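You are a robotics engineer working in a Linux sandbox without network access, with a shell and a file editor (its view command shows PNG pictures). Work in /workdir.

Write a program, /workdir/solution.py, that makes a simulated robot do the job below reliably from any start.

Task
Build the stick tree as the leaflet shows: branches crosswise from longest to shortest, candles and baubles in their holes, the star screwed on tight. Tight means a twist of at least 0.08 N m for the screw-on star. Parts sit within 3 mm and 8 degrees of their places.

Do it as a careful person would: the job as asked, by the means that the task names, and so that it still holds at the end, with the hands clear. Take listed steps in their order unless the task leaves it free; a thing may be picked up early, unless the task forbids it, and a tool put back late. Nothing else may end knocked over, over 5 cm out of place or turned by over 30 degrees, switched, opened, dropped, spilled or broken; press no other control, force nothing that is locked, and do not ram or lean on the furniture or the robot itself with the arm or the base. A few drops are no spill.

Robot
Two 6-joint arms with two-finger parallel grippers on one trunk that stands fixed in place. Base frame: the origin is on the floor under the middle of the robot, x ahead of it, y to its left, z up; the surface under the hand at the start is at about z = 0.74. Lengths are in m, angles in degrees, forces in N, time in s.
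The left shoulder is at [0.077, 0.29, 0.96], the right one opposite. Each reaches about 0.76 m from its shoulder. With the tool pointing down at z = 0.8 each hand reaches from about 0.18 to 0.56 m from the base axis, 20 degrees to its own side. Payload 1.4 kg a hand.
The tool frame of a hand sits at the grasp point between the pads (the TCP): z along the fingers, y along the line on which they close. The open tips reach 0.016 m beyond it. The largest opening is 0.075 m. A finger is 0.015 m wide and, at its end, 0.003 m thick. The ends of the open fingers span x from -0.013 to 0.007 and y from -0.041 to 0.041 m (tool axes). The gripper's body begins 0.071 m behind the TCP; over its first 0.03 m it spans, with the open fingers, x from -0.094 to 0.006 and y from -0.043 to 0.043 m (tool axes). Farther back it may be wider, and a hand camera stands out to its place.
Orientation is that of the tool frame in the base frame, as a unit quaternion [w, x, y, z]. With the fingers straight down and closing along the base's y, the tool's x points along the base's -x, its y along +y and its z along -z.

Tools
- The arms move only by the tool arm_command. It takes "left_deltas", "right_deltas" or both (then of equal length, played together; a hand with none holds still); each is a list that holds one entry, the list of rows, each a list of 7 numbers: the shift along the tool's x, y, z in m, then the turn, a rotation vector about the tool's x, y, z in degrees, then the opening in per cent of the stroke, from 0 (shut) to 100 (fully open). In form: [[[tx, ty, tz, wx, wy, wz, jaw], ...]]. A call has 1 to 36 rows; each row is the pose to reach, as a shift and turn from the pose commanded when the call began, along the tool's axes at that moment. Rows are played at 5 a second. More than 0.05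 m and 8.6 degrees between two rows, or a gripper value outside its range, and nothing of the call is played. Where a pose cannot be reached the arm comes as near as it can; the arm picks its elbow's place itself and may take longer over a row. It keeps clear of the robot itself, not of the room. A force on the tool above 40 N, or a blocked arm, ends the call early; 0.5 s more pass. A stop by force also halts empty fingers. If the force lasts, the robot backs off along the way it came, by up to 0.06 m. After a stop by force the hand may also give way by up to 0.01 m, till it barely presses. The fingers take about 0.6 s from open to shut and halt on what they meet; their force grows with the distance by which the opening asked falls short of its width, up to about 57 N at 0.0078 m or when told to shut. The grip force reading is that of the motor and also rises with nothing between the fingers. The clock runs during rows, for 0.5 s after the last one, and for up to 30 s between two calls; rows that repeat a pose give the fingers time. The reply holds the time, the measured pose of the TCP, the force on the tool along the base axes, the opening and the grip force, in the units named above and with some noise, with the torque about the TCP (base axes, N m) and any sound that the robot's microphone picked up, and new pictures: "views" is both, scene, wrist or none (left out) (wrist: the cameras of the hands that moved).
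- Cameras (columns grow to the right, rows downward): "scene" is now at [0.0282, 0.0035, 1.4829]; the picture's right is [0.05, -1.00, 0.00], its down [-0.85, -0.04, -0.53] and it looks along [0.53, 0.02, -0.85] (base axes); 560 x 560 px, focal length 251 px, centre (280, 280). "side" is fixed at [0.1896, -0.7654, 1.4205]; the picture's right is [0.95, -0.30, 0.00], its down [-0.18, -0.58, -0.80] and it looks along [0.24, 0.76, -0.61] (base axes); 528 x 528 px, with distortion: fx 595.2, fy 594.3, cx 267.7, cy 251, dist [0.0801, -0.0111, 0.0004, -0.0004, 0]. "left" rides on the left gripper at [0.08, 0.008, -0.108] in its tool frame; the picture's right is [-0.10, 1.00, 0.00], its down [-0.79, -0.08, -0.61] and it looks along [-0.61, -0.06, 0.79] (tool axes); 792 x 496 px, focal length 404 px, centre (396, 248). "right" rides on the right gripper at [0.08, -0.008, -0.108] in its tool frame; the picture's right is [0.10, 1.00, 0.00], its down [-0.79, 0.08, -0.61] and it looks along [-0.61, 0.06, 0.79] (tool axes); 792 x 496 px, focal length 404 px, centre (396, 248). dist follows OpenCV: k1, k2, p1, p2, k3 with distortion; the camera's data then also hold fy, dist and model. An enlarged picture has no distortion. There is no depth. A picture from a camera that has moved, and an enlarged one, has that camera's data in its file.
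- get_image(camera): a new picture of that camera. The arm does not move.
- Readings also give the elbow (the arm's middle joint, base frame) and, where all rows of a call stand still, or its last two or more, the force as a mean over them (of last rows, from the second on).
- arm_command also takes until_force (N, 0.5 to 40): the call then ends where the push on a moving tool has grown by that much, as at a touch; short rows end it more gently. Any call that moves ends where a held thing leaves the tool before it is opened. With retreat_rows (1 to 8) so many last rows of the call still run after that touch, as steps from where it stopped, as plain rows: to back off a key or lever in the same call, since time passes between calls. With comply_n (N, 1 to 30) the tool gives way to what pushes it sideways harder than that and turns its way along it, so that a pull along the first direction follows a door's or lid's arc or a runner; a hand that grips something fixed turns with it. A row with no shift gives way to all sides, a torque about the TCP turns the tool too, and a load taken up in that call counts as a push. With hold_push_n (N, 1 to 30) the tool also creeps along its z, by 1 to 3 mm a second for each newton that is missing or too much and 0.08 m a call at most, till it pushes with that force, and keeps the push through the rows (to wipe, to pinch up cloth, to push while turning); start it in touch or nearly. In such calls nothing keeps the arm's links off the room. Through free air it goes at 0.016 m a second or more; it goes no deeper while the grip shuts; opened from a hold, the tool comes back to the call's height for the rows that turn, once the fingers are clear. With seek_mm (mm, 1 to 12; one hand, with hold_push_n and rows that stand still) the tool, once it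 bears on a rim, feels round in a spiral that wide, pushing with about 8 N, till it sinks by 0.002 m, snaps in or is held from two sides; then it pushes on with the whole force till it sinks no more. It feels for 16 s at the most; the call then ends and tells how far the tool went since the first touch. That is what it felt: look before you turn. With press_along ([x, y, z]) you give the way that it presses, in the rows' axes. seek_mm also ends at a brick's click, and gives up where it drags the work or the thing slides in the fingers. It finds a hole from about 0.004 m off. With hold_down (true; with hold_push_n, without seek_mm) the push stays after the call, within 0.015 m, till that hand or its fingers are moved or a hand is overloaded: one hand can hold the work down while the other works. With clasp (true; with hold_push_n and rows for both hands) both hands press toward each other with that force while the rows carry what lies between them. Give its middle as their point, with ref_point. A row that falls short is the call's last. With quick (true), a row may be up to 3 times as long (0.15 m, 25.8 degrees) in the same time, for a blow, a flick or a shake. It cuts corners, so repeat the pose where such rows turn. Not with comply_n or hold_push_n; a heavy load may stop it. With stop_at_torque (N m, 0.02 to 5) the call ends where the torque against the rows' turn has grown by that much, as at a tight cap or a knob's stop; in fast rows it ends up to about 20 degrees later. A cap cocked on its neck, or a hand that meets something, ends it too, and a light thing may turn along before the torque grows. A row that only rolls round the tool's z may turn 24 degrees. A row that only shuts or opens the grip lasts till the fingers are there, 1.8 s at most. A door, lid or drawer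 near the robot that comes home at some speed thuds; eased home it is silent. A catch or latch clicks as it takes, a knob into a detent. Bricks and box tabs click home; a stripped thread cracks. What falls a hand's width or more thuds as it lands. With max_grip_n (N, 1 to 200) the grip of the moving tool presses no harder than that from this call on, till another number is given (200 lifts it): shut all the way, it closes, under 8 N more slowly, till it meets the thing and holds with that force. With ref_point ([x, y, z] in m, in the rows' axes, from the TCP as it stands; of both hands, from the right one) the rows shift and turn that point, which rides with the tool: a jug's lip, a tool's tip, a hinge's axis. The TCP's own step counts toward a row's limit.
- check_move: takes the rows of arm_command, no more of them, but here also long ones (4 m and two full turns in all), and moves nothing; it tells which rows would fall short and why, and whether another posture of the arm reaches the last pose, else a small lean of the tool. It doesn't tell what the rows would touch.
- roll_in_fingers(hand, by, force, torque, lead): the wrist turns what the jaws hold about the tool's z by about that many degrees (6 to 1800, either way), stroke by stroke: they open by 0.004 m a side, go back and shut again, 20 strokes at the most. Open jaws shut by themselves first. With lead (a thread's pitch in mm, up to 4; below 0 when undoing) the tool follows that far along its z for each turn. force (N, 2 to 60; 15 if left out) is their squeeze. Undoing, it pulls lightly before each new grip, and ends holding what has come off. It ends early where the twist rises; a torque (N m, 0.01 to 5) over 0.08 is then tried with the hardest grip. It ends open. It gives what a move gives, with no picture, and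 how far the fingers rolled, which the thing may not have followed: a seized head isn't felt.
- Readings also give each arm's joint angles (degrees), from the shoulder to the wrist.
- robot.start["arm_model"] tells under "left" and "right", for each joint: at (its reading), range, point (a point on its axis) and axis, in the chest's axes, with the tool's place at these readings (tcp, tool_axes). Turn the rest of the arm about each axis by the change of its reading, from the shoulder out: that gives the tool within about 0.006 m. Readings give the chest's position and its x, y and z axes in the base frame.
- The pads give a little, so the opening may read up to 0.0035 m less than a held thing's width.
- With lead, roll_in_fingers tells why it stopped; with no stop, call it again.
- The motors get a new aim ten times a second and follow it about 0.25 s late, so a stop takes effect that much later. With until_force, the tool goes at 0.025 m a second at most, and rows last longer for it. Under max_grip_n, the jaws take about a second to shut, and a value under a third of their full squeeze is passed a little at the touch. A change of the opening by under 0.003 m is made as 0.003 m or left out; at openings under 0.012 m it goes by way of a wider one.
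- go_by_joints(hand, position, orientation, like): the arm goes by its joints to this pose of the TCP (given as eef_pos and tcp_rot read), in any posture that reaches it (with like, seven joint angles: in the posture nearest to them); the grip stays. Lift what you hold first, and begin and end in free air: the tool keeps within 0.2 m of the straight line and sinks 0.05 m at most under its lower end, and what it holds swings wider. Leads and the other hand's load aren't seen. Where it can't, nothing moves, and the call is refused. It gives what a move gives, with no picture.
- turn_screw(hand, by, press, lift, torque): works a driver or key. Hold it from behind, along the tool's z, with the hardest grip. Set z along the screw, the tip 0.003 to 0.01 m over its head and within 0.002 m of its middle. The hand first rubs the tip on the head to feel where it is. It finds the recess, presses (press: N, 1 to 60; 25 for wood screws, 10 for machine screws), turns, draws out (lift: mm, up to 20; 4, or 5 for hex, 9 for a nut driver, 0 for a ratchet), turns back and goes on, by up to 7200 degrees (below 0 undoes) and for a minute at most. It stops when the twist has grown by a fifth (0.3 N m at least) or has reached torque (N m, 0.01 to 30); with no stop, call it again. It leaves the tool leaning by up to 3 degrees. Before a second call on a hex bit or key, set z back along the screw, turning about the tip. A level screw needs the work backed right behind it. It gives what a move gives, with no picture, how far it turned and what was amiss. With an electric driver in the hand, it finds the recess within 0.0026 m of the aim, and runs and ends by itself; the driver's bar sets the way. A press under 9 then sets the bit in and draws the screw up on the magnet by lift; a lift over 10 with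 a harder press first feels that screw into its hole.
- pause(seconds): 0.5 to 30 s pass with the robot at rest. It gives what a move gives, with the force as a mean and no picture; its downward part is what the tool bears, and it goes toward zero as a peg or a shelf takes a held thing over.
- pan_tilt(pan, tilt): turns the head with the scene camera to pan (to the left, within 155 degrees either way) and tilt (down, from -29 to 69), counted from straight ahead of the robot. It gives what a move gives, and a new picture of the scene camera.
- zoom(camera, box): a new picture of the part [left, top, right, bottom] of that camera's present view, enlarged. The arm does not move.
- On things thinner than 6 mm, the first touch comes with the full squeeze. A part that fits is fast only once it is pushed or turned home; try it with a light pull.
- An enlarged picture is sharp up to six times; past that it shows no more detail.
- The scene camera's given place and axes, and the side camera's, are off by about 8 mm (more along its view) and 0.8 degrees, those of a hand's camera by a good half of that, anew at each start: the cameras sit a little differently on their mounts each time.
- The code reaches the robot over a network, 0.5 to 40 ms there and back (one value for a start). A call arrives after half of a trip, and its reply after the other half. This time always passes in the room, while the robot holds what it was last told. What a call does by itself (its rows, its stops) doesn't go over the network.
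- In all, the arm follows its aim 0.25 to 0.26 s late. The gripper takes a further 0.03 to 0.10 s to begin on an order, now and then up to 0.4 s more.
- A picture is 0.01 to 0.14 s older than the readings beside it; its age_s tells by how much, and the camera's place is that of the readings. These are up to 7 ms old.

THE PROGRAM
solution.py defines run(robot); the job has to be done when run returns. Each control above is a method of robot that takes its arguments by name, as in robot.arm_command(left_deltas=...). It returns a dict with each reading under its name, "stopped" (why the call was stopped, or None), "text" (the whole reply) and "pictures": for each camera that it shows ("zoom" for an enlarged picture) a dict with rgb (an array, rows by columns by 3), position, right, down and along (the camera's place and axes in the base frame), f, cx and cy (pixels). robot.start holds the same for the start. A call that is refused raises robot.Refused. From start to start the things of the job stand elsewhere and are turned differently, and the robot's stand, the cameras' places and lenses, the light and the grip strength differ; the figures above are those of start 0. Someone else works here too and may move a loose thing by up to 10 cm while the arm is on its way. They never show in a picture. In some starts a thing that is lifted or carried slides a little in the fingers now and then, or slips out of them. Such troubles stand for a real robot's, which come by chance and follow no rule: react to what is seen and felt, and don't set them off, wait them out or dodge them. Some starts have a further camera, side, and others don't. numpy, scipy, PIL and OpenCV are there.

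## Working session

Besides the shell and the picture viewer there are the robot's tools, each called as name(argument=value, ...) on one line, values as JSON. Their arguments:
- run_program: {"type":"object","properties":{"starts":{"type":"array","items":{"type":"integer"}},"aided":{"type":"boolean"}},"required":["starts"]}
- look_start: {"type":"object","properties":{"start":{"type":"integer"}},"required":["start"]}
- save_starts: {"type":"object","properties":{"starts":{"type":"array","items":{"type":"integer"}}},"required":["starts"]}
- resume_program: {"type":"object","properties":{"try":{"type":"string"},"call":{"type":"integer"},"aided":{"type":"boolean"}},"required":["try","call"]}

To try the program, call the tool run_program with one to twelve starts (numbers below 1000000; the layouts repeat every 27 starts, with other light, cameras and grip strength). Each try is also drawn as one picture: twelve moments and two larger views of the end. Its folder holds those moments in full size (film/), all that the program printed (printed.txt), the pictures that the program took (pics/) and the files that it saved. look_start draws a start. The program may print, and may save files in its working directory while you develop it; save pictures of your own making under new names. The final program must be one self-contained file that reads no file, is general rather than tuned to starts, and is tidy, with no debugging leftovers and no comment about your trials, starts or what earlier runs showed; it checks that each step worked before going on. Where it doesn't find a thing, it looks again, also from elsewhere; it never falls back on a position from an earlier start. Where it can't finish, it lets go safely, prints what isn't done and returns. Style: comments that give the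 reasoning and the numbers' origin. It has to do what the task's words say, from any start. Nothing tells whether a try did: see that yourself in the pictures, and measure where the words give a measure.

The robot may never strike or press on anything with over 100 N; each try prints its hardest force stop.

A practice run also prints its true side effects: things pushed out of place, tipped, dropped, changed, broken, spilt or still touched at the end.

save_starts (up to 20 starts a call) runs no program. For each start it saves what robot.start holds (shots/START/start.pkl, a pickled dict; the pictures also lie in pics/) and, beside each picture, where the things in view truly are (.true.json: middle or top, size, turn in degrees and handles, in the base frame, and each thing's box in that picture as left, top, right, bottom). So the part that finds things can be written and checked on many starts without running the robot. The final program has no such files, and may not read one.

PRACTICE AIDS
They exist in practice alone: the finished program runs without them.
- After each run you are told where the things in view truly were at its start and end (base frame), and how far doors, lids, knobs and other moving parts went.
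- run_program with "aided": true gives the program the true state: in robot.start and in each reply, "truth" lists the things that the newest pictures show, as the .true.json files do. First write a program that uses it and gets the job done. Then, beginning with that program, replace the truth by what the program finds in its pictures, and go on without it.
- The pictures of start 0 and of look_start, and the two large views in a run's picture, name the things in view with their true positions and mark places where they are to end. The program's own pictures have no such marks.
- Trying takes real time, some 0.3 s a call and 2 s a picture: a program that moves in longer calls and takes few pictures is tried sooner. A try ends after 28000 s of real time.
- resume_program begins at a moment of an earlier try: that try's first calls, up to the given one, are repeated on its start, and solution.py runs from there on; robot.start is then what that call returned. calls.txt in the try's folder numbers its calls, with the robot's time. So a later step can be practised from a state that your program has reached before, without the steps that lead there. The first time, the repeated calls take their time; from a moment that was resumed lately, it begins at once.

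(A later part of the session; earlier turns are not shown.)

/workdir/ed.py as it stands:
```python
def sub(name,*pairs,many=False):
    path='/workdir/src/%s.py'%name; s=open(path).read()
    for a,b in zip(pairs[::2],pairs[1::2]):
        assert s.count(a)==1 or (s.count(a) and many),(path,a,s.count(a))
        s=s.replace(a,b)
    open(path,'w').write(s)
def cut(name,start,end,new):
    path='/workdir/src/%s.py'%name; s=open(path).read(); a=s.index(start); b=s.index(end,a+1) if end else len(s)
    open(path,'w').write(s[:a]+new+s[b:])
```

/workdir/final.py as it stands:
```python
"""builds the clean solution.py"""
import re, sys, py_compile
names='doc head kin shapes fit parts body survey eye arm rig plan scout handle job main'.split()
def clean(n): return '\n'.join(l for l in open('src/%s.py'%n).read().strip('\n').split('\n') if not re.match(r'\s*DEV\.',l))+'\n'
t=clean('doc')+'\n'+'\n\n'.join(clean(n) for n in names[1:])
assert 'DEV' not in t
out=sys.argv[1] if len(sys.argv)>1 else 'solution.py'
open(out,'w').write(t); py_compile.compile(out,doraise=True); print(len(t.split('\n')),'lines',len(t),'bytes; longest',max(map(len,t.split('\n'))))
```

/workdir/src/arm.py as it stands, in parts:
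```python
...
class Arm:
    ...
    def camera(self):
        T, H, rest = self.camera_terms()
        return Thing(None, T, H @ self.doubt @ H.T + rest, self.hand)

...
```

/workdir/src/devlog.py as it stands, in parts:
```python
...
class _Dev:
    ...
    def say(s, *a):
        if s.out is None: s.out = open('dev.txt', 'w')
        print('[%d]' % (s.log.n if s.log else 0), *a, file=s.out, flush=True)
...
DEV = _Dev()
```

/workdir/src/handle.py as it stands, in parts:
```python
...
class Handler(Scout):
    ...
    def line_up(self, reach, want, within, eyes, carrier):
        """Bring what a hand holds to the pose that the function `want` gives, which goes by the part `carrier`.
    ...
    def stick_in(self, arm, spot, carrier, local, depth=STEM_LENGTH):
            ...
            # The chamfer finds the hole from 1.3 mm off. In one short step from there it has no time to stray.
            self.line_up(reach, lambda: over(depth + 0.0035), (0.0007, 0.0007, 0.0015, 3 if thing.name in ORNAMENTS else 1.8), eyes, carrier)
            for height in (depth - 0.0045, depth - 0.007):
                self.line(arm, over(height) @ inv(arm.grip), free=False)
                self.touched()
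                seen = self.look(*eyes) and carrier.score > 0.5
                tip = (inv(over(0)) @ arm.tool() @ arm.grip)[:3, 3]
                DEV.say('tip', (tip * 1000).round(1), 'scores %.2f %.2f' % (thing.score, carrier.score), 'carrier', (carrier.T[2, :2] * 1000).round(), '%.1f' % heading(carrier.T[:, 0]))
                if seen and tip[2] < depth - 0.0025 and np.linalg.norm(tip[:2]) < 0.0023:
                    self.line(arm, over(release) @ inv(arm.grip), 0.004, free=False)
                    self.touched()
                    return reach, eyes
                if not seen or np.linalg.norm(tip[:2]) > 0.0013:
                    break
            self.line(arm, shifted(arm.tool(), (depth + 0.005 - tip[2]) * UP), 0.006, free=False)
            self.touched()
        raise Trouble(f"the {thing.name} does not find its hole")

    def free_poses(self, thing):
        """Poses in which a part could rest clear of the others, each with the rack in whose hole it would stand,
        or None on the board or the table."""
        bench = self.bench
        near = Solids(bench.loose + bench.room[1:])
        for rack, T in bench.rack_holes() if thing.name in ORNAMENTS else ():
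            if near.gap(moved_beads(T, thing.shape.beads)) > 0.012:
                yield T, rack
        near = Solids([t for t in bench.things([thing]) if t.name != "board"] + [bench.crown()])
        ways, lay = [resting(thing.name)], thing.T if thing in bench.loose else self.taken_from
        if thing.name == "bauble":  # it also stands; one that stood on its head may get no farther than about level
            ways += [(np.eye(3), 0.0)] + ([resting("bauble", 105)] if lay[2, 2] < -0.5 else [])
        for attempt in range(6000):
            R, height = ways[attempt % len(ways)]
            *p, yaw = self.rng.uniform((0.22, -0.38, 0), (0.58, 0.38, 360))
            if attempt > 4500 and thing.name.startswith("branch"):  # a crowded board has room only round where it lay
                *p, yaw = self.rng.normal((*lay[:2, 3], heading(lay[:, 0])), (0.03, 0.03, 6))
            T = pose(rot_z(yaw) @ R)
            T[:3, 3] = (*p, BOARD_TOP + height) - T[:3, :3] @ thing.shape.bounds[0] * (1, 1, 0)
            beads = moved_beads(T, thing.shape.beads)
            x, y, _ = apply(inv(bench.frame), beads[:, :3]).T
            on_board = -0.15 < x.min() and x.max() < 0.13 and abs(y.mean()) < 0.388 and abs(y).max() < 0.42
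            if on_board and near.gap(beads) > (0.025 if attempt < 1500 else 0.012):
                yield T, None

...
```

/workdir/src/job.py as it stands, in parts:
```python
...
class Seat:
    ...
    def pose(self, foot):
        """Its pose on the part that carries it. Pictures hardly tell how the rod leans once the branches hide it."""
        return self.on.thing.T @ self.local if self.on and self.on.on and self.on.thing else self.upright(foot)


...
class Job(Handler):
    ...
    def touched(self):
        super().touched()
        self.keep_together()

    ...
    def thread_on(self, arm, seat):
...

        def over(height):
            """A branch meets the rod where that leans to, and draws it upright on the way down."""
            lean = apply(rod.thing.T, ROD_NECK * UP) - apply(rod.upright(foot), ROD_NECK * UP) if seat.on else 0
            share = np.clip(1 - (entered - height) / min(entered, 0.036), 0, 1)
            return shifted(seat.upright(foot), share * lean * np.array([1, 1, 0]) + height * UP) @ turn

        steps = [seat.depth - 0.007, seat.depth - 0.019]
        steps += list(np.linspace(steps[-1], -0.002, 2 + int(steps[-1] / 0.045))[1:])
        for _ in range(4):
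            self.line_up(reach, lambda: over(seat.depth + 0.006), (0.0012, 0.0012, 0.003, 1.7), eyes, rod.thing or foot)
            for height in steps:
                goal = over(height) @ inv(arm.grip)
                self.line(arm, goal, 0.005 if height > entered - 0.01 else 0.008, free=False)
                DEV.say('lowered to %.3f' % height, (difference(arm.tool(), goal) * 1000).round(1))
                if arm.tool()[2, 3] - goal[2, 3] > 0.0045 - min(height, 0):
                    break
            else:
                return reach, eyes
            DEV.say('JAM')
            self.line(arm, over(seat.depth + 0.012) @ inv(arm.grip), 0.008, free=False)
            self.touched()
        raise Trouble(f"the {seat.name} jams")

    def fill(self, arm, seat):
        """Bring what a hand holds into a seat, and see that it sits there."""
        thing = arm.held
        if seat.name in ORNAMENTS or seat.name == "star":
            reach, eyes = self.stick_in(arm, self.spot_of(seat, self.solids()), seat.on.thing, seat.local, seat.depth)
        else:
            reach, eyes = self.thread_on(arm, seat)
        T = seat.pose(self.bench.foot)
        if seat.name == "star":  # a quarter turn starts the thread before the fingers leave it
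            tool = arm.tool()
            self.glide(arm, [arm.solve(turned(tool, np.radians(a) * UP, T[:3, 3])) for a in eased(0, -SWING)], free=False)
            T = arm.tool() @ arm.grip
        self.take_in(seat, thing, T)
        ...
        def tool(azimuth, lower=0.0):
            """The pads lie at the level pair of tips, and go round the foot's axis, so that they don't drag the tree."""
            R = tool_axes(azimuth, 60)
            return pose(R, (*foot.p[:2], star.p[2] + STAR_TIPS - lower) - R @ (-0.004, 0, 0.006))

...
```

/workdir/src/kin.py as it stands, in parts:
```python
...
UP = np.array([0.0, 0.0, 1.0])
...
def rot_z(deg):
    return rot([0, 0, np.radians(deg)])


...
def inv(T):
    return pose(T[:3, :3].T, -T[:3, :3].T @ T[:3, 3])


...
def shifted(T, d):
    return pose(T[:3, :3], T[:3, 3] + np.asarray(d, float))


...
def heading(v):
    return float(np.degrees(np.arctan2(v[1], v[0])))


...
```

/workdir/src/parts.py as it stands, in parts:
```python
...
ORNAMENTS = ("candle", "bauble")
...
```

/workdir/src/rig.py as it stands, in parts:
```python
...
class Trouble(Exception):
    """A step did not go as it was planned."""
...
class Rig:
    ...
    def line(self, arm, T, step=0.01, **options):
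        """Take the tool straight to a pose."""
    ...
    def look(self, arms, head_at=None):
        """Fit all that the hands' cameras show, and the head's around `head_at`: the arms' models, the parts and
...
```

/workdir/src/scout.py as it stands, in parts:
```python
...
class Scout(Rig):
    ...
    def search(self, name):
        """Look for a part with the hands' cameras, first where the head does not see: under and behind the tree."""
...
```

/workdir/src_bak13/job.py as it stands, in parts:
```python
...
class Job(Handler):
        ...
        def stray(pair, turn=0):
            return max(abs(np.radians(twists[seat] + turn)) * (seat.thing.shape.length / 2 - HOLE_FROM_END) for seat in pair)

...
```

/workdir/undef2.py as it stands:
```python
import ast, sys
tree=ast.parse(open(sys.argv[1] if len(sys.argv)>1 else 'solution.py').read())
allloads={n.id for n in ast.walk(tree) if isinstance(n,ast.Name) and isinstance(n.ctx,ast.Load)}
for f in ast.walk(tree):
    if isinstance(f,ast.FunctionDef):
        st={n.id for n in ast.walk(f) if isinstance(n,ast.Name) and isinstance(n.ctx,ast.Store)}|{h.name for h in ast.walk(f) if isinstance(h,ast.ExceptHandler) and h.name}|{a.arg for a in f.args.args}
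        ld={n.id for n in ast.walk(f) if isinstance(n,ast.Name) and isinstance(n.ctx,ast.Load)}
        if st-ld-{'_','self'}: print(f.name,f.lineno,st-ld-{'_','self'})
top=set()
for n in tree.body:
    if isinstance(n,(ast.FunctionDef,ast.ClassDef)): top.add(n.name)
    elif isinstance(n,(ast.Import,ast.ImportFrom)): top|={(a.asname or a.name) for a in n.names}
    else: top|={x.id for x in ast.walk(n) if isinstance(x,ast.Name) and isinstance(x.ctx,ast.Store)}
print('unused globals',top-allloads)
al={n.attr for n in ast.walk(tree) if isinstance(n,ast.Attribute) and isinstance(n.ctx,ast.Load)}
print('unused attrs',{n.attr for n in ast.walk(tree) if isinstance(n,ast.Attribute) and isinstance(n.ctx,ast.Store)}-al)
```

View /workdir/tmp/a.png

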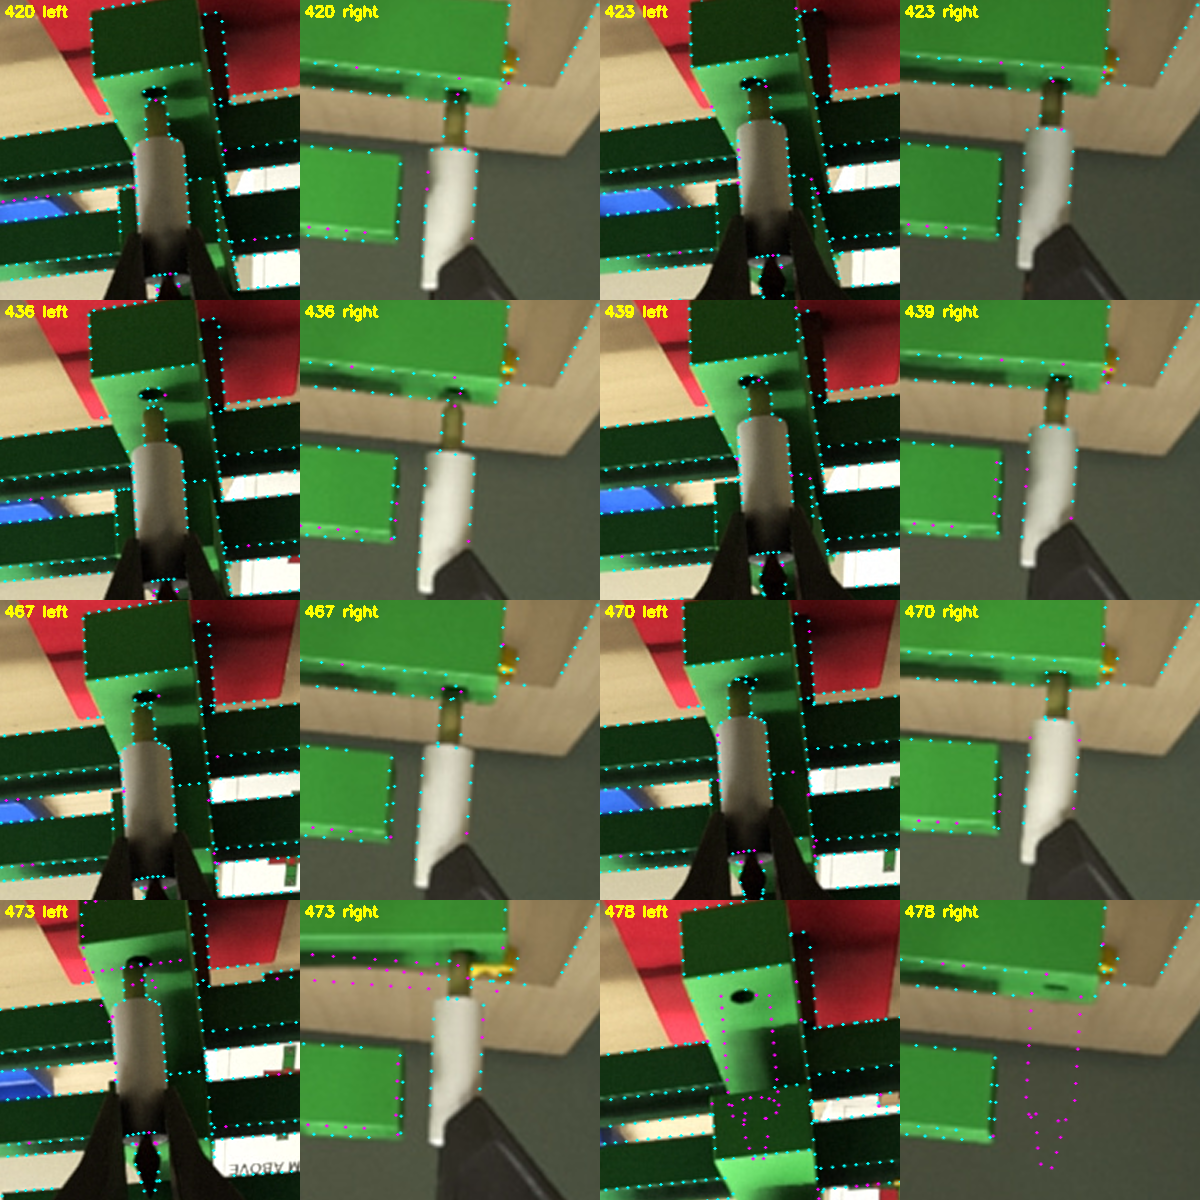

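```bash
cd /workdir && cat > t167.py <<'E'
import glob,re,numpy as np
from collections import Counter
R=[];seqs=[]
for f in sorted(glob.glob('runs/03[012]_start*/dev.txt')+glob.glob('runs/04[04]_start*/dev.txt')):
    before=None; seq=[]; k=0
    for l in open(f):
        if '] carried' in l:
            if seq: seqs.append((f[5:-8],name,seq))
            seq=[]
        m=re.search(r'line up (\w+).* on ([\d.]+) (\d+)',l)
        if m: name,before=m[1],float(m[2]); k=0
        m=re.search(r'^\[(\d+)\] tip \[(.*?)\] scores ([\d.]+) ([\d.]+)(?: carrier \[(.*?)\])?',l)
        if m:
            t=np.array(m[2].split(),float); depth=13 if name!='star' else 10.6
            inn=t[2]<depth-2.5 and np.linalg.norm(t[:2])<2.3 and float(m[4])>0.5
            R.append((f[5:-8],m[1],name,inn,k,before,float(m[4]),np.linalg.norm(t[:2]).round(1),t[2],m[5])); seq.append(('+' if k else '')+('IN' if inn else '%.1f'%np.linalg.norm(t[:2]))); k+=1
    if seq: seqs.append((f[5:-8],name,seq))
I=[r for r in R if r[3]]; d=np.array([r[5]-r[6] for r in I]); print(len(I),'drop',np.percentile(d,(50,90,99)).round(2),Counter((r[2],r[4]) for r in I))
for r in sorted(I,key=lambda r:r[6]-r[5])[:8]: print(r)
print(Counter(sum(x[0]!='+' for x in s[2]) for s in seqs))
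for s in seqs:
    if sum(x[0]!='+' for x in s[2])>2 or any(x[0]=='+' and x!='+IN' for x in s[2]): print(s[0],s[1],' '.join(s[2]))
print('second steps that went in: first depth',[ (a[2][0],a[8],a[7]) for a,b in zip(R,R[1:]) if b[4] and b[3]])
E
python t167.py | sed 's/np.float64//g; s/np.True_/T/'
```

```text
527 drop [0.   0.03 0.06] Counter({('bauble', 0): 233, ('candle', 0): 202, ('star', 0): 36, ('candle', 1): 32, ('bauble', 1): 21, ('star', 1): 3})
('044_start130', '473', 'candle', True, 1, 0.91, 0.57, (1.4), (7.0), ' 26. -13.')
('032_start92', '742', 'bauble', True, 0, 0.96, 0.85, (0.5), (6.9), '10. 24.')
('032_start80', '403', 'candle', True, 0, 0.96, 0.88, (0.2), (2.1), ' -6. -19.')
('030_start35', '389', 'candle', True, 0, 0.96, 0.9, (0.7), (9.2), '-4. 12.')
('030_start53', '688', 'bauble', True, 1, 0.99, 0.93, (0.3), (3.0), '-5.  6.')
('030_start53', '722', 'star', True, 0, 0.97, 0.91, (0.6), (6.5), '-3. 17.')
('032_start101', '814', 'star', True, 0, 0.99, 0.93, (0.3), (6.6), '-5.  0.')
('040_start129', '434', 'candle', True, 0, 0.94, 0.88, (0.4), (8.9), ' 3. 15.')
Counter({1: 475, 2: 44, 4: 6, 3: 6, 6: 3, 8: 1})
030_start35 candle 0.5 +0.5 IN
030_start40 star 0.9 +0.6 IN
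030_start41 candle 0.8 +0.7 IN
030_start43 candle 0.6 +0.7 IN
030_start43 candle 1.9 1.6 1.3 +1.3 1.2 +1.4 1.1 +1.2 IN
030_start48 candle 0.5 +0.5 IN
030_start49 candle 1.3 +1.5 1.6 0.5 +0.6 IN
030_start53 candle 0.9 +1.4 IN
031_start45 candle 0.6 +0.6 IN
031_start63 bauble 2.0 1.5 IN
031_start70 bauble 1.3 +5.6 0.4 +3.6 0.9 +7.3 0.4 +5.1 0.9 +4.5 2.7
031_start70 bauble 0.4 +5.2 0.5 +6.0 5.1
031_start73 candle 1.1 +1.5 IN
032_start80 candle 2.5 2.5 0.7 +IN
032_start92 candle 1.6 1.6 IN
032_start92 bauble 3.7 0.8 +5.6 1.1 +3.9 IN
040_start120 bauble 0.9 +0.7
040_start121 bauble 1.2 +2.9 IN
040_start124 bauble 0.2 +2.5 IN
040_start124 bauble 1.5 1.0 +2.1 2.6 0.6 +0.8 1.6 2.4 1.0 +0.8 1.3 +1.1
040_start125 candle 0.5 +0.4 IN
040_start128 bauble 2.2 2.2 2.4 2.1 1.5 IN
040_start129 bauble 0.4 +0.3 IN
044_start119 candle 1.3 +1.3 IN
044_start124 bauble 1.4 0.9 +1.0 1.3 +1.5 0.4 +IN
044_start130 candle 1.7 1.7 1.1 +1.4 0.6 +IN
044_start132 bauble 2.1 1.8 0.6 +IN
044_start34 bauble 0.8 +1.3 1.4 2.6 IN
044_start48 candle 1.0 +0.9 IN
044_start48 bauble 1.6 1.3 0.7 +1.9 1.6
044_start54 bauble 1.5 1.8 IN
second steps that went in: first depth [('c', (12.8), (0.6)), ('b', (11.0), (0.7)), ('b', (11.8), (0.4)), ('c', (12.0), (0.2)), ('c', (12.1), (0.8)), ('b', (12.0), (1.0)), ('b', (10.6), (0.3)), ('c', (11.3), (0.2)), ('b', (12.0), (0.2)), ('c', (10.7), (0.4)), ('c', (12.4), (0.5)), ('b', (12.0), (0.1)), ('b', (11.9), (0.4)), ('s', (9.6), (0.5)), ('b', (11.7), (0.8)), ('c', (12.4), (0.7)), ('c', (12.3), (1.0)), ('c', (12.3), (0.4)), ('c', (10.6), (0.5)), ('c', (12.5), (0.7)), ('c', (12.6), (1.0)), ('c', (12.3), (0.4)), ('b', (10.6), (0.4)), ('c', (10.7), (0.2)), ('c', (12.8), (0.7)), ('c', (12.3), (0.8)), ('b', (11.2), (0.1)), ('b', (12.4), (0.7)), ('c', (12.1), (0.2)), ('s', (8.4), (0.9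)), ('c', (12.4), (0.4)), ('c', (12.8), (1.2)), ('b', (10.8), (0.5)), ('c', (11.9), (0.5)), ('b', (11.7), (0.5)), ('s', (9.2), (0.3)), ('c', (10.5), (0.5)), ('c', (12.0), (0.4)), ('b', (12.2), (1.0)), ('c', (12.0), (0.1)), ('c', (12.1), (0.6)), ('b', (12.4), (0.7)), ('c', (10.6), (1.3)), ('b', (12.7), (0.4)), ('b', (12.5), (0.3)), ('c', (13.1), (0.6)), ('c', (11.7), (0.6)), ('b', (12.3), (0.6)), ('c', (11.7), (0.1)), ('b', (12.5), (0.9)), ('b', (12.0), (0.3)), ('c', (10.8), (0.7)), ('c', (11.9), (0.5)), ('c', (11.8), (0.4)), ('c', (12.5), (1.1)), ('b', (11.9), (0.3))]
```

```bash
cd /workdir && for s in 48 128 35; do echo == $s; grep "TROUBLE\|LEEWAY\|shift bauble" runs/044_start$s/dev.txt | cut -c1-130 | uniq -f1; done; grep -h LEEWAY runs/044_start{119,132,54,73,124,34,129}/dev.txt | cut -c1-100
```

```text
== 48
[56] shift bauble right [ 0.42  -0.447  0.749] [ 0.498 -0.088  0.749] 
[114] shift bauble left [ 0.404 -0.005  0.749] [0.527 0.174 0.751] rack
[591] TROUBLE a straight way is out of the right arm's reach
[689] TROUBLE the bauble has slid in the fingers
[721] TROUBLE there is no way to take the bauble
[755] LEEWAY 0.3 cost 12.8 play 0.0006 [[-0.32, 0.77, -0.56], [0.87, 0.0, -0.5]]
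[755] shift bauble left [ 0.499 -0.087  0.749] [0.526 0.064 0.751] rack
[788] TROUBLE the fingers do not get round the bauble
[798] TROUBLE there is no way to take the bauble
[828] LEEWAY 0.3 cost 12.0 play 0.0006 [[-0.32, 0.77, -0.56], [0.87, 0.0, -0.5]]
[828] shift bauble left [ 0.5   -0.087  0.749] [0.526 0.064 0.751] rack
[842] TROUBLE the bauble sits badly in the fingers
== 128
[46] shift bauble right [0.36  0.153 0.749] [ 0.402 -0.081  0.749] 
[164] TROUBLE there is no way to take the branch 2
[632] LEEWAY 0.6 cost 1.1 play 0.008 [[-0.3, 0.94, 0.17], [-0.5, 0.0, -0.87]]
[632] shift bauble right [ 0.402 -0.079  0.749] [ 0.316 -0.242  0.749] 
[642] TROUBLE the fingers missed the bauble
[652] shift bauble right [ 0.345 -0.16   0.766] [ 0.446 -0.262  0.753] 
== 35
[49] shift bauble right [ 0.301 -0.111  0.749] [ 0.381 -0.186  0.749] 
[625] LEEWAY 0.6 cost 1.0 play 0.008 [[0.0, 1.0, 0.0], [-0.5, 0.0, -0.87]]
[625] shift bauble right [ 0.387 -0.184  0.75 ] [ 0.393 -0.323  0.749] 
[635] TROUBLE the fingers missed the bauble
[662] LEEWAY 0.3 cost 3.8 play 0.0006 [[-0.18, 0.94, 0.29], [-0.85, 0.0, -0.53]]
[662] shift bauble right [ 0.425 -0.136  0.753] [ 0.438 -0.347  0.753] 
[658] LEEWAY 0.6 cost 2.2 play 0.008 [[0.0, 1.0, 0.0], [-0.5, 0.0, -0.87]]
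[615] LEEWAY 0.6 cost 5.2 play 0.008 [[0.0, 1.0, 0.0], [-0.5, 0.0, -0.87]]
[601] LEEWAY 0.6 cost 5.9 play 0.008 [[0.0, 1.0, 0.0], [-0.57, 0.0, -0.82]]
[654] LEEWAY 0.6 cost 5.7 play 0.008 [[0.0, 1.0, 0.0], [-0.5, 0.0, -0.87]]
[642] LEEWAY 0.3 cost 3.0 play 0.004 [[-0.22, 0.94, -0.26], [0.77, 0.0, -0.64]]
[597] LEEWAY 0.6 cost 5.9 play 0.008 [[0.0, 1.0, 0.0], [-0.5, 0.0, -0.87]]
[674] LEEWAY 0.6 cost 2.2 play 0.008 [[-0.77, 0.0, -0.64], [0.64, 0.0, -0.77]]
```

```bash
cd /workdir && cat > t168.py <<'E'
import glob,re,numpy as np
P=[]
for f in sorted(glob.glob('runs/03[012]_start*/dev.txt')+glob.glob('runs/04[04]_start*/dev.txt')):
    last=None; k=0
    for l in open(f):
        if '] carried' in l: last=None
        if 'line up' in l: k=0
        m=re.search(r'^\[(\d+)\] tip \[(.*?)\]',l)
        if m and not k:
            k=1; t=np.array(m[2].split(),float)
            if last is not None and np.linalg.norm(last[:2])>1.3: u=last[:2]/np.linalg.norm(last[:2]); P.append((np.linalg.norm(last[:2]),t[:2]@u,t[2]))
            last=t
P=np.array(P); print(len(P),'in next',(P[:,2]<12).sum()); print('not in: along',P[P[:,2]>=12,1].round(1)); print('in: along',P[P[:,2]<12,1].round(1))
E
python t168.py; for s in 128:632:642 35:625:635; do IFS=: read a b c <<< $s; sed -n "/^\[$b\] shift/,/^\[$c\] TROUBLE/p" runs/044_start$a/dev.txt | grep -v travel | cut -c1-120; done
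```

```text
62 in next 33
not in: along [ 1.   1.3  0.9  0.2  0.4  2.2  0.6  0.1 -1.2 -0.1 -0.5  0.5  2.2  0.4
  2.2  2.4  2.   1.5 -0.4  0.1  1.3  0.8  1.8  0.5  2.6 -1.   0.1 -0.6
  0.4]
in: along [-0.4 -0.4  0.  -0.3 -0.1 -0.1 -0.1 -0.   1.5  0.3 -0.3 -0.5 -0.4  0.3
  0.1 -0.7 -0.2  1.5  0.1 -0.4  0.1 -0.3  0.2  0.   0.3 -0.5  0.  -0.5
  0.1  0.1  0.2  0.1  1.1]
[632] shift bauble right [ 0.402 -0.079  0.749] [ 0.316 -0.242  0.749] 
[636] pick bauble score 0.00 seen 8 moved 0.0000 0.0 up 1.00
[638] pick bauble score 0.06 seen 9 moved 0.0000 0.0 up 1.00
[638]    settle [-1.   0.5  0. ] back [-0.5 -0.7  1. ]
[639]    settle [ 1.5  2.8 -2.5] back [-0.5 -0.7  0.9]
[640]    settle [-0.   0.8 -0.1] back 
[640] at grip [-0.   0.8 -0.1] opening 0.035 asked 0.035
[641] gripped 0.0 0.019
[642] TROUBLE the fingers missed the bauble
[625] shift bauble right [ 0.387 -0.184  0.75 ] [ 0.393 -0.323  0.749] 
[629] pick bauble score 0.00 seen 9 moved 0.0000 0.0 up 1.00
[631] pick bauble score 0.00 seen 8 moved 0.0000 0.0 up 1.00
[631]    settle [ 1.1 -1.2  2. ] back [ 0.  -0.3  1. ]
[632]    settle [-0.6  2.3 -5. ] back [ 0.  -0.3  0.9]
[633]    settle [-0.4  0.5  0.9] back 
[633] at grip [-0.4  0.5  0.9] opening 0.035 asked 0.035
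[634] gripped 0.0 0.019
[635] TROUBLE the fingers missed the bauble
```

```bash
cd /workdir && export OMP_NUM_THREADS=1 && python - <<'E'
from ed import *
cut('handle','''        def over(height):
            return shifted(carrier.T @ local''','''    def free_poses''','''        def over(height):
            return shifted(carrier.T @ local @ pose(None, height * UP) @ turn, 0.0015 * sight[:, :2] @ guesses[0])

        # A miss that the pictures show is half made up for at the next go. After two that they don't show it feels
        # round, first along the watching camera's line of sight, where they tell least.
        sight, drift = rot_z(heading(seat[:3, 3] - eyes[0][-1].camera().p)), np.zeros(3)
        guesses = [(0, 0), (0, 0), (1, 0), (-1, 0), (0, 0.7), (0, -0.7), (2, 0), (-2, 0)]
        for _ in range(len(guesses)):
            # The chamfer finds the hole from 1.3 mm off. In one short step from there it has no time to stray.
            self.line_up(reach, lambda: shifted(over(depth + 0.0035), -drift),
                         (0.0007, 0.0007, 0.0015, 3 if thing.name in ORNAMENTS else 1.8), eyes, carrier)
            # A stem that bears on the rim tips a branch away from its outline, which then fits worse by a third.
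            least = max(0.5, carrier.score - 0.15)
            for height in (depth - 0.0045, depth - 0.007):
                self.line(arm, shifted(over(height), -drift) @ inv(arm.grip), free=False)
                self.touched()
                seen = self.look(*eyes) and carrier.score > least
                tip = (inv(over(0)) @ arm.tool() @ arm.grip)[:3, 3]
                DEV.say('tip', (tip * 1000).round(1), 'scores %.2f %.2f' % (thing.score, carrier.score), 'carrier', (carrier.T[2, :2] * 1000).round(), '%.1f' % heading(carrier.T[:, 0]))
                if not seen:
                    break
                if tip[2] < depth - 0.0025 and np.linalg.norm(tip[:2]) < 0.0023:
                    self.line(arm, over(release) @ inv(arm.grip), 0.004, free=False)
                    self.touched()
                    return reach, eyes
                if np.linalg.norm(tip[:2]) > 0.0013:
                    drift = np.clip(drift + over(0)[:3, :2] @ tip[:2] / 2, -0.001, 0.001)
                    break
            else:
                guesses.pop(0)
            self.line(arm, shifted(arm.tool(), (depth + 0.005 - tip[2]) * UP), 0.006, free=False)
            self.touched()
        raise Trouble(f"the {thing.name} does not find its hole")

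''')
E
grep -n "def look" -A52 src/rig.py src/scout.py | cut -d- -f3- | grep -v DEV | head -75
```

```text
src/rig.py:246:    def look(self, arms, head_at=None):
        """Fit all that the hands' cameras show, and the head's around `head_at`: the arms' models, the parts and
        what is held are brought up to date. Returns whether the pictures agreed well enough for that."""
        pictures = [self.hand_picture(arm) for arm in arms]
        for arm, picture in zip(arms, pictures):
            if arm.unsure > ROUGH:
                self.find_camera(arm, picture)
        cameras = {hand: arm.camera() for hand, arm in self.arms.items()}
        views = [View(picture, cameras[arm.hand]) for arm, picture in zip(arms, pictures)]
        if head_at is not None:
            views.append(self.head_view(head_at + 0.1 * np.array([(0, -1, 0.3), (0, 1, -1)])))
        self.views, holders = views, [arm for arm in self.arms.values() if arm.held]
        covers = self.covers(cameras)
        for arm in holders:
            arm.held.T = self.find_held(arm, views, self.bench.things() + covers)
            arm.held.carrier, arm.held.doubt = cameras[arm.hand], in_axes(arm.tool()[:3, :3], GRIPPED)
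        things = self.bench.things() + [arm.held for arm in holders]
        before = [t.T for t in things]
        pairs = [(view, t) for view in views for t in things if view.shows(t)]
        traces = fit(pairs, things + covers, None, (3, 1.8, 1.2))
        lost = [arm for arm, view in zip(arms, views)
                if agreement([t for t in traces if t.view is view]) < (0.7 if arm.unsure > ROUGH else 0.5)]
        for arm in lost:
            arm.doubt = arm.doubt + 0.01 * MODEL_DOUBT * (arm.unsure < 2 * ROUGH)
        trusted = not lost
        for thing, T in zip(things, before):
            own = [t for t in traces if t.thing is thing]
            thing.seen, thing.score = sum(t.n for t in own), agreement(own)
            if thing.carrier is None and thing.doubt is not None:
                if surprise(thing, T) > 25:
                    thing.score = 0.0
                if trusted and showed(thing):
                    thing.doubt = thing.covariance + doubt_matrix(FLAT_DRIFT if thing is self.bench.foot else DRIFT)
                    self.bench.keep_up(thing)
                else:
                    thing.T = T
        for arm in holders:
            if arm.held.score > 0.4:
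                arm.grip = arm.mount @ inv(cameras[arm.hand].T) @ arm.held.T
            arm.held.carrier = None
        for arm in arms if trusted else ():
            if hasattr(cameras[arm.hand], "covariance"):
                arm.learn(cameras[arm.hand])
        for view, thing in pairs if trusted else ():
            if thing.found_from is not None and (undecided(thing) or thing.score < 0.8) and gap(view.camera.T, thing.T)[0] < 0.4:
                self.bench.weigh_postures(view.fixed(), thing, covers + [arm.held for arm in holders])
        return trusted
```

```bash
cd /workdir && export OMP_NUM_THREADS=1 && python - <<'E'
from ed import *
sub('handle','''            for height in (depth - 0.0045, depth - 0.007):
                self.line(arm, shifted(over(height), -drift)''','''            for pressed, height in enumerate((depth - 0.0045, depth - 0.007)):
                self.line(arm, shifted(over(height), -drift)''','''                if not seen:
                    break
                if tip[2] <''','''                if seen and tip[2] <''','''                if np.linalg.norm(tip[:2]) > 0.0013:
                    drift = np.clip(drift + over(0)[:3, :2] @ tip[:2] / 2, -0.001, 0.001)
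                    break
            else:
                guesses.pop(0)
''','''                if not seen or np.linalg.norm(tip[:2]) > 0.0013:
                    break
            if seen and not pressed:
                drift = np.clip(drift + over(0)[:3, :2] @ tip[:2] / 2, -0.001, 0.001)
            else:
                guesses.pop(0)
''','''            # A stem that bears on the rim tips a branch away from its outline, which then fits worse by a third.''','''            # A stem that bears on the rim can tip a branch out of its fitted outline, and then only seems to be in.''')
E
grep -n "def stick_in" -A42 src/handle.py | cut -d- -f2- | grep -v DEV | tail -36; python final.py && python undef2.py && python -m py_compile solution.py && grep -c DEV solution.py; python -c "
import numpy as np
from solution import *
print(0.0015*rot_z(30)[:, :2] @ (1,0))"; diff v_041.py solution.py | grep -c '^[<>]'; awk '{ if (length($0)>m) m=length($0)} END{print m}' solution.py; cp solution.py v_045.py
```

```text
        def over(height):
            return shifted(carrier.T @ local @ pose(None, height * UP) @ turn, 0.0015 * sight[:, :2] @ guesses[0])

        # A miss that the pictures show is half made up for at the next go. After two that they don't show it feels
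        # round, first along the watching camera's line of sight, where they tell least.
        sight, drift = rot_z(heading(seat[:3, 3] - eyes[0][-1].camera().p)), np.zeros(3)
        guesses = [(0, 0), (0, 0), (1, 0), (-1, 0), (0, 0.7), (0, -0.7), (2, 0), (-2, 0)]
        for _ in range(len(guesses)):
            # The chamfer finds the hole from 1.3 mm off. In one short step from there it has no time to stray.
            self.line_up(reach, lambda: shifted(over(depth + 0.0035), -drift),
                         (0.0007, 0.0007, 0.0015, 3 if thing.name in ORNAMENTS else 1.8), eyes, carrier)
            # A stem that bears on the rim can tip a branch out of its fitted outline, and then only seems to be in.
            least = max(0.5, carrier.score - 0.15)
            for pressed, height in enumerate((depth - 0.0045, depth - 0.007)):
                self.line(arm, shifted(over(height), -drift) @ inv(arm.grip), free=False)
                self.touched()
                seen = self.look(*eyes) and carrier.score > least
                tip = (inv(over(0)) @ arm.tool() @ arm.grip)[:3, 3]
                if seen and tip[2] < depth - 0.0025 and np.linalg.norm(tip[:2]) < 0.0023:
                    self.line(arm, over(release) @ inv(arm.grip), 0.004, free=False)
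                    self.touched()
                    return reach, eyes
                if not seen or np.linalg.norm(tip[:2]) > 0.0013:
                    break
            if seen and not pressed:
                drift = np.clip(drift + over(0)[:3, :2] @ tip[:2] / 2, -0.001, 0.001)
            else:
                guesses.pop(0)
            self.line(arm, shifted(arm.tool(), (depth + 0.005 - tip[2]) * UP), 0.006, free=False)
            self.touched()
        raise Trouble(f"the {thing.name} does not find its hole")

    def free_poses(self, thing):
        """Poses in which a part could rest clear of the others, each with the rack in whose hole it would stand,
        or None on the board or the table."""
3014 lines 164316 bytes; longest 148
unused globals {'run'}
unused attrs {'margin'}
0
[0.00129904 0.00075    0.        ]
62
148
```

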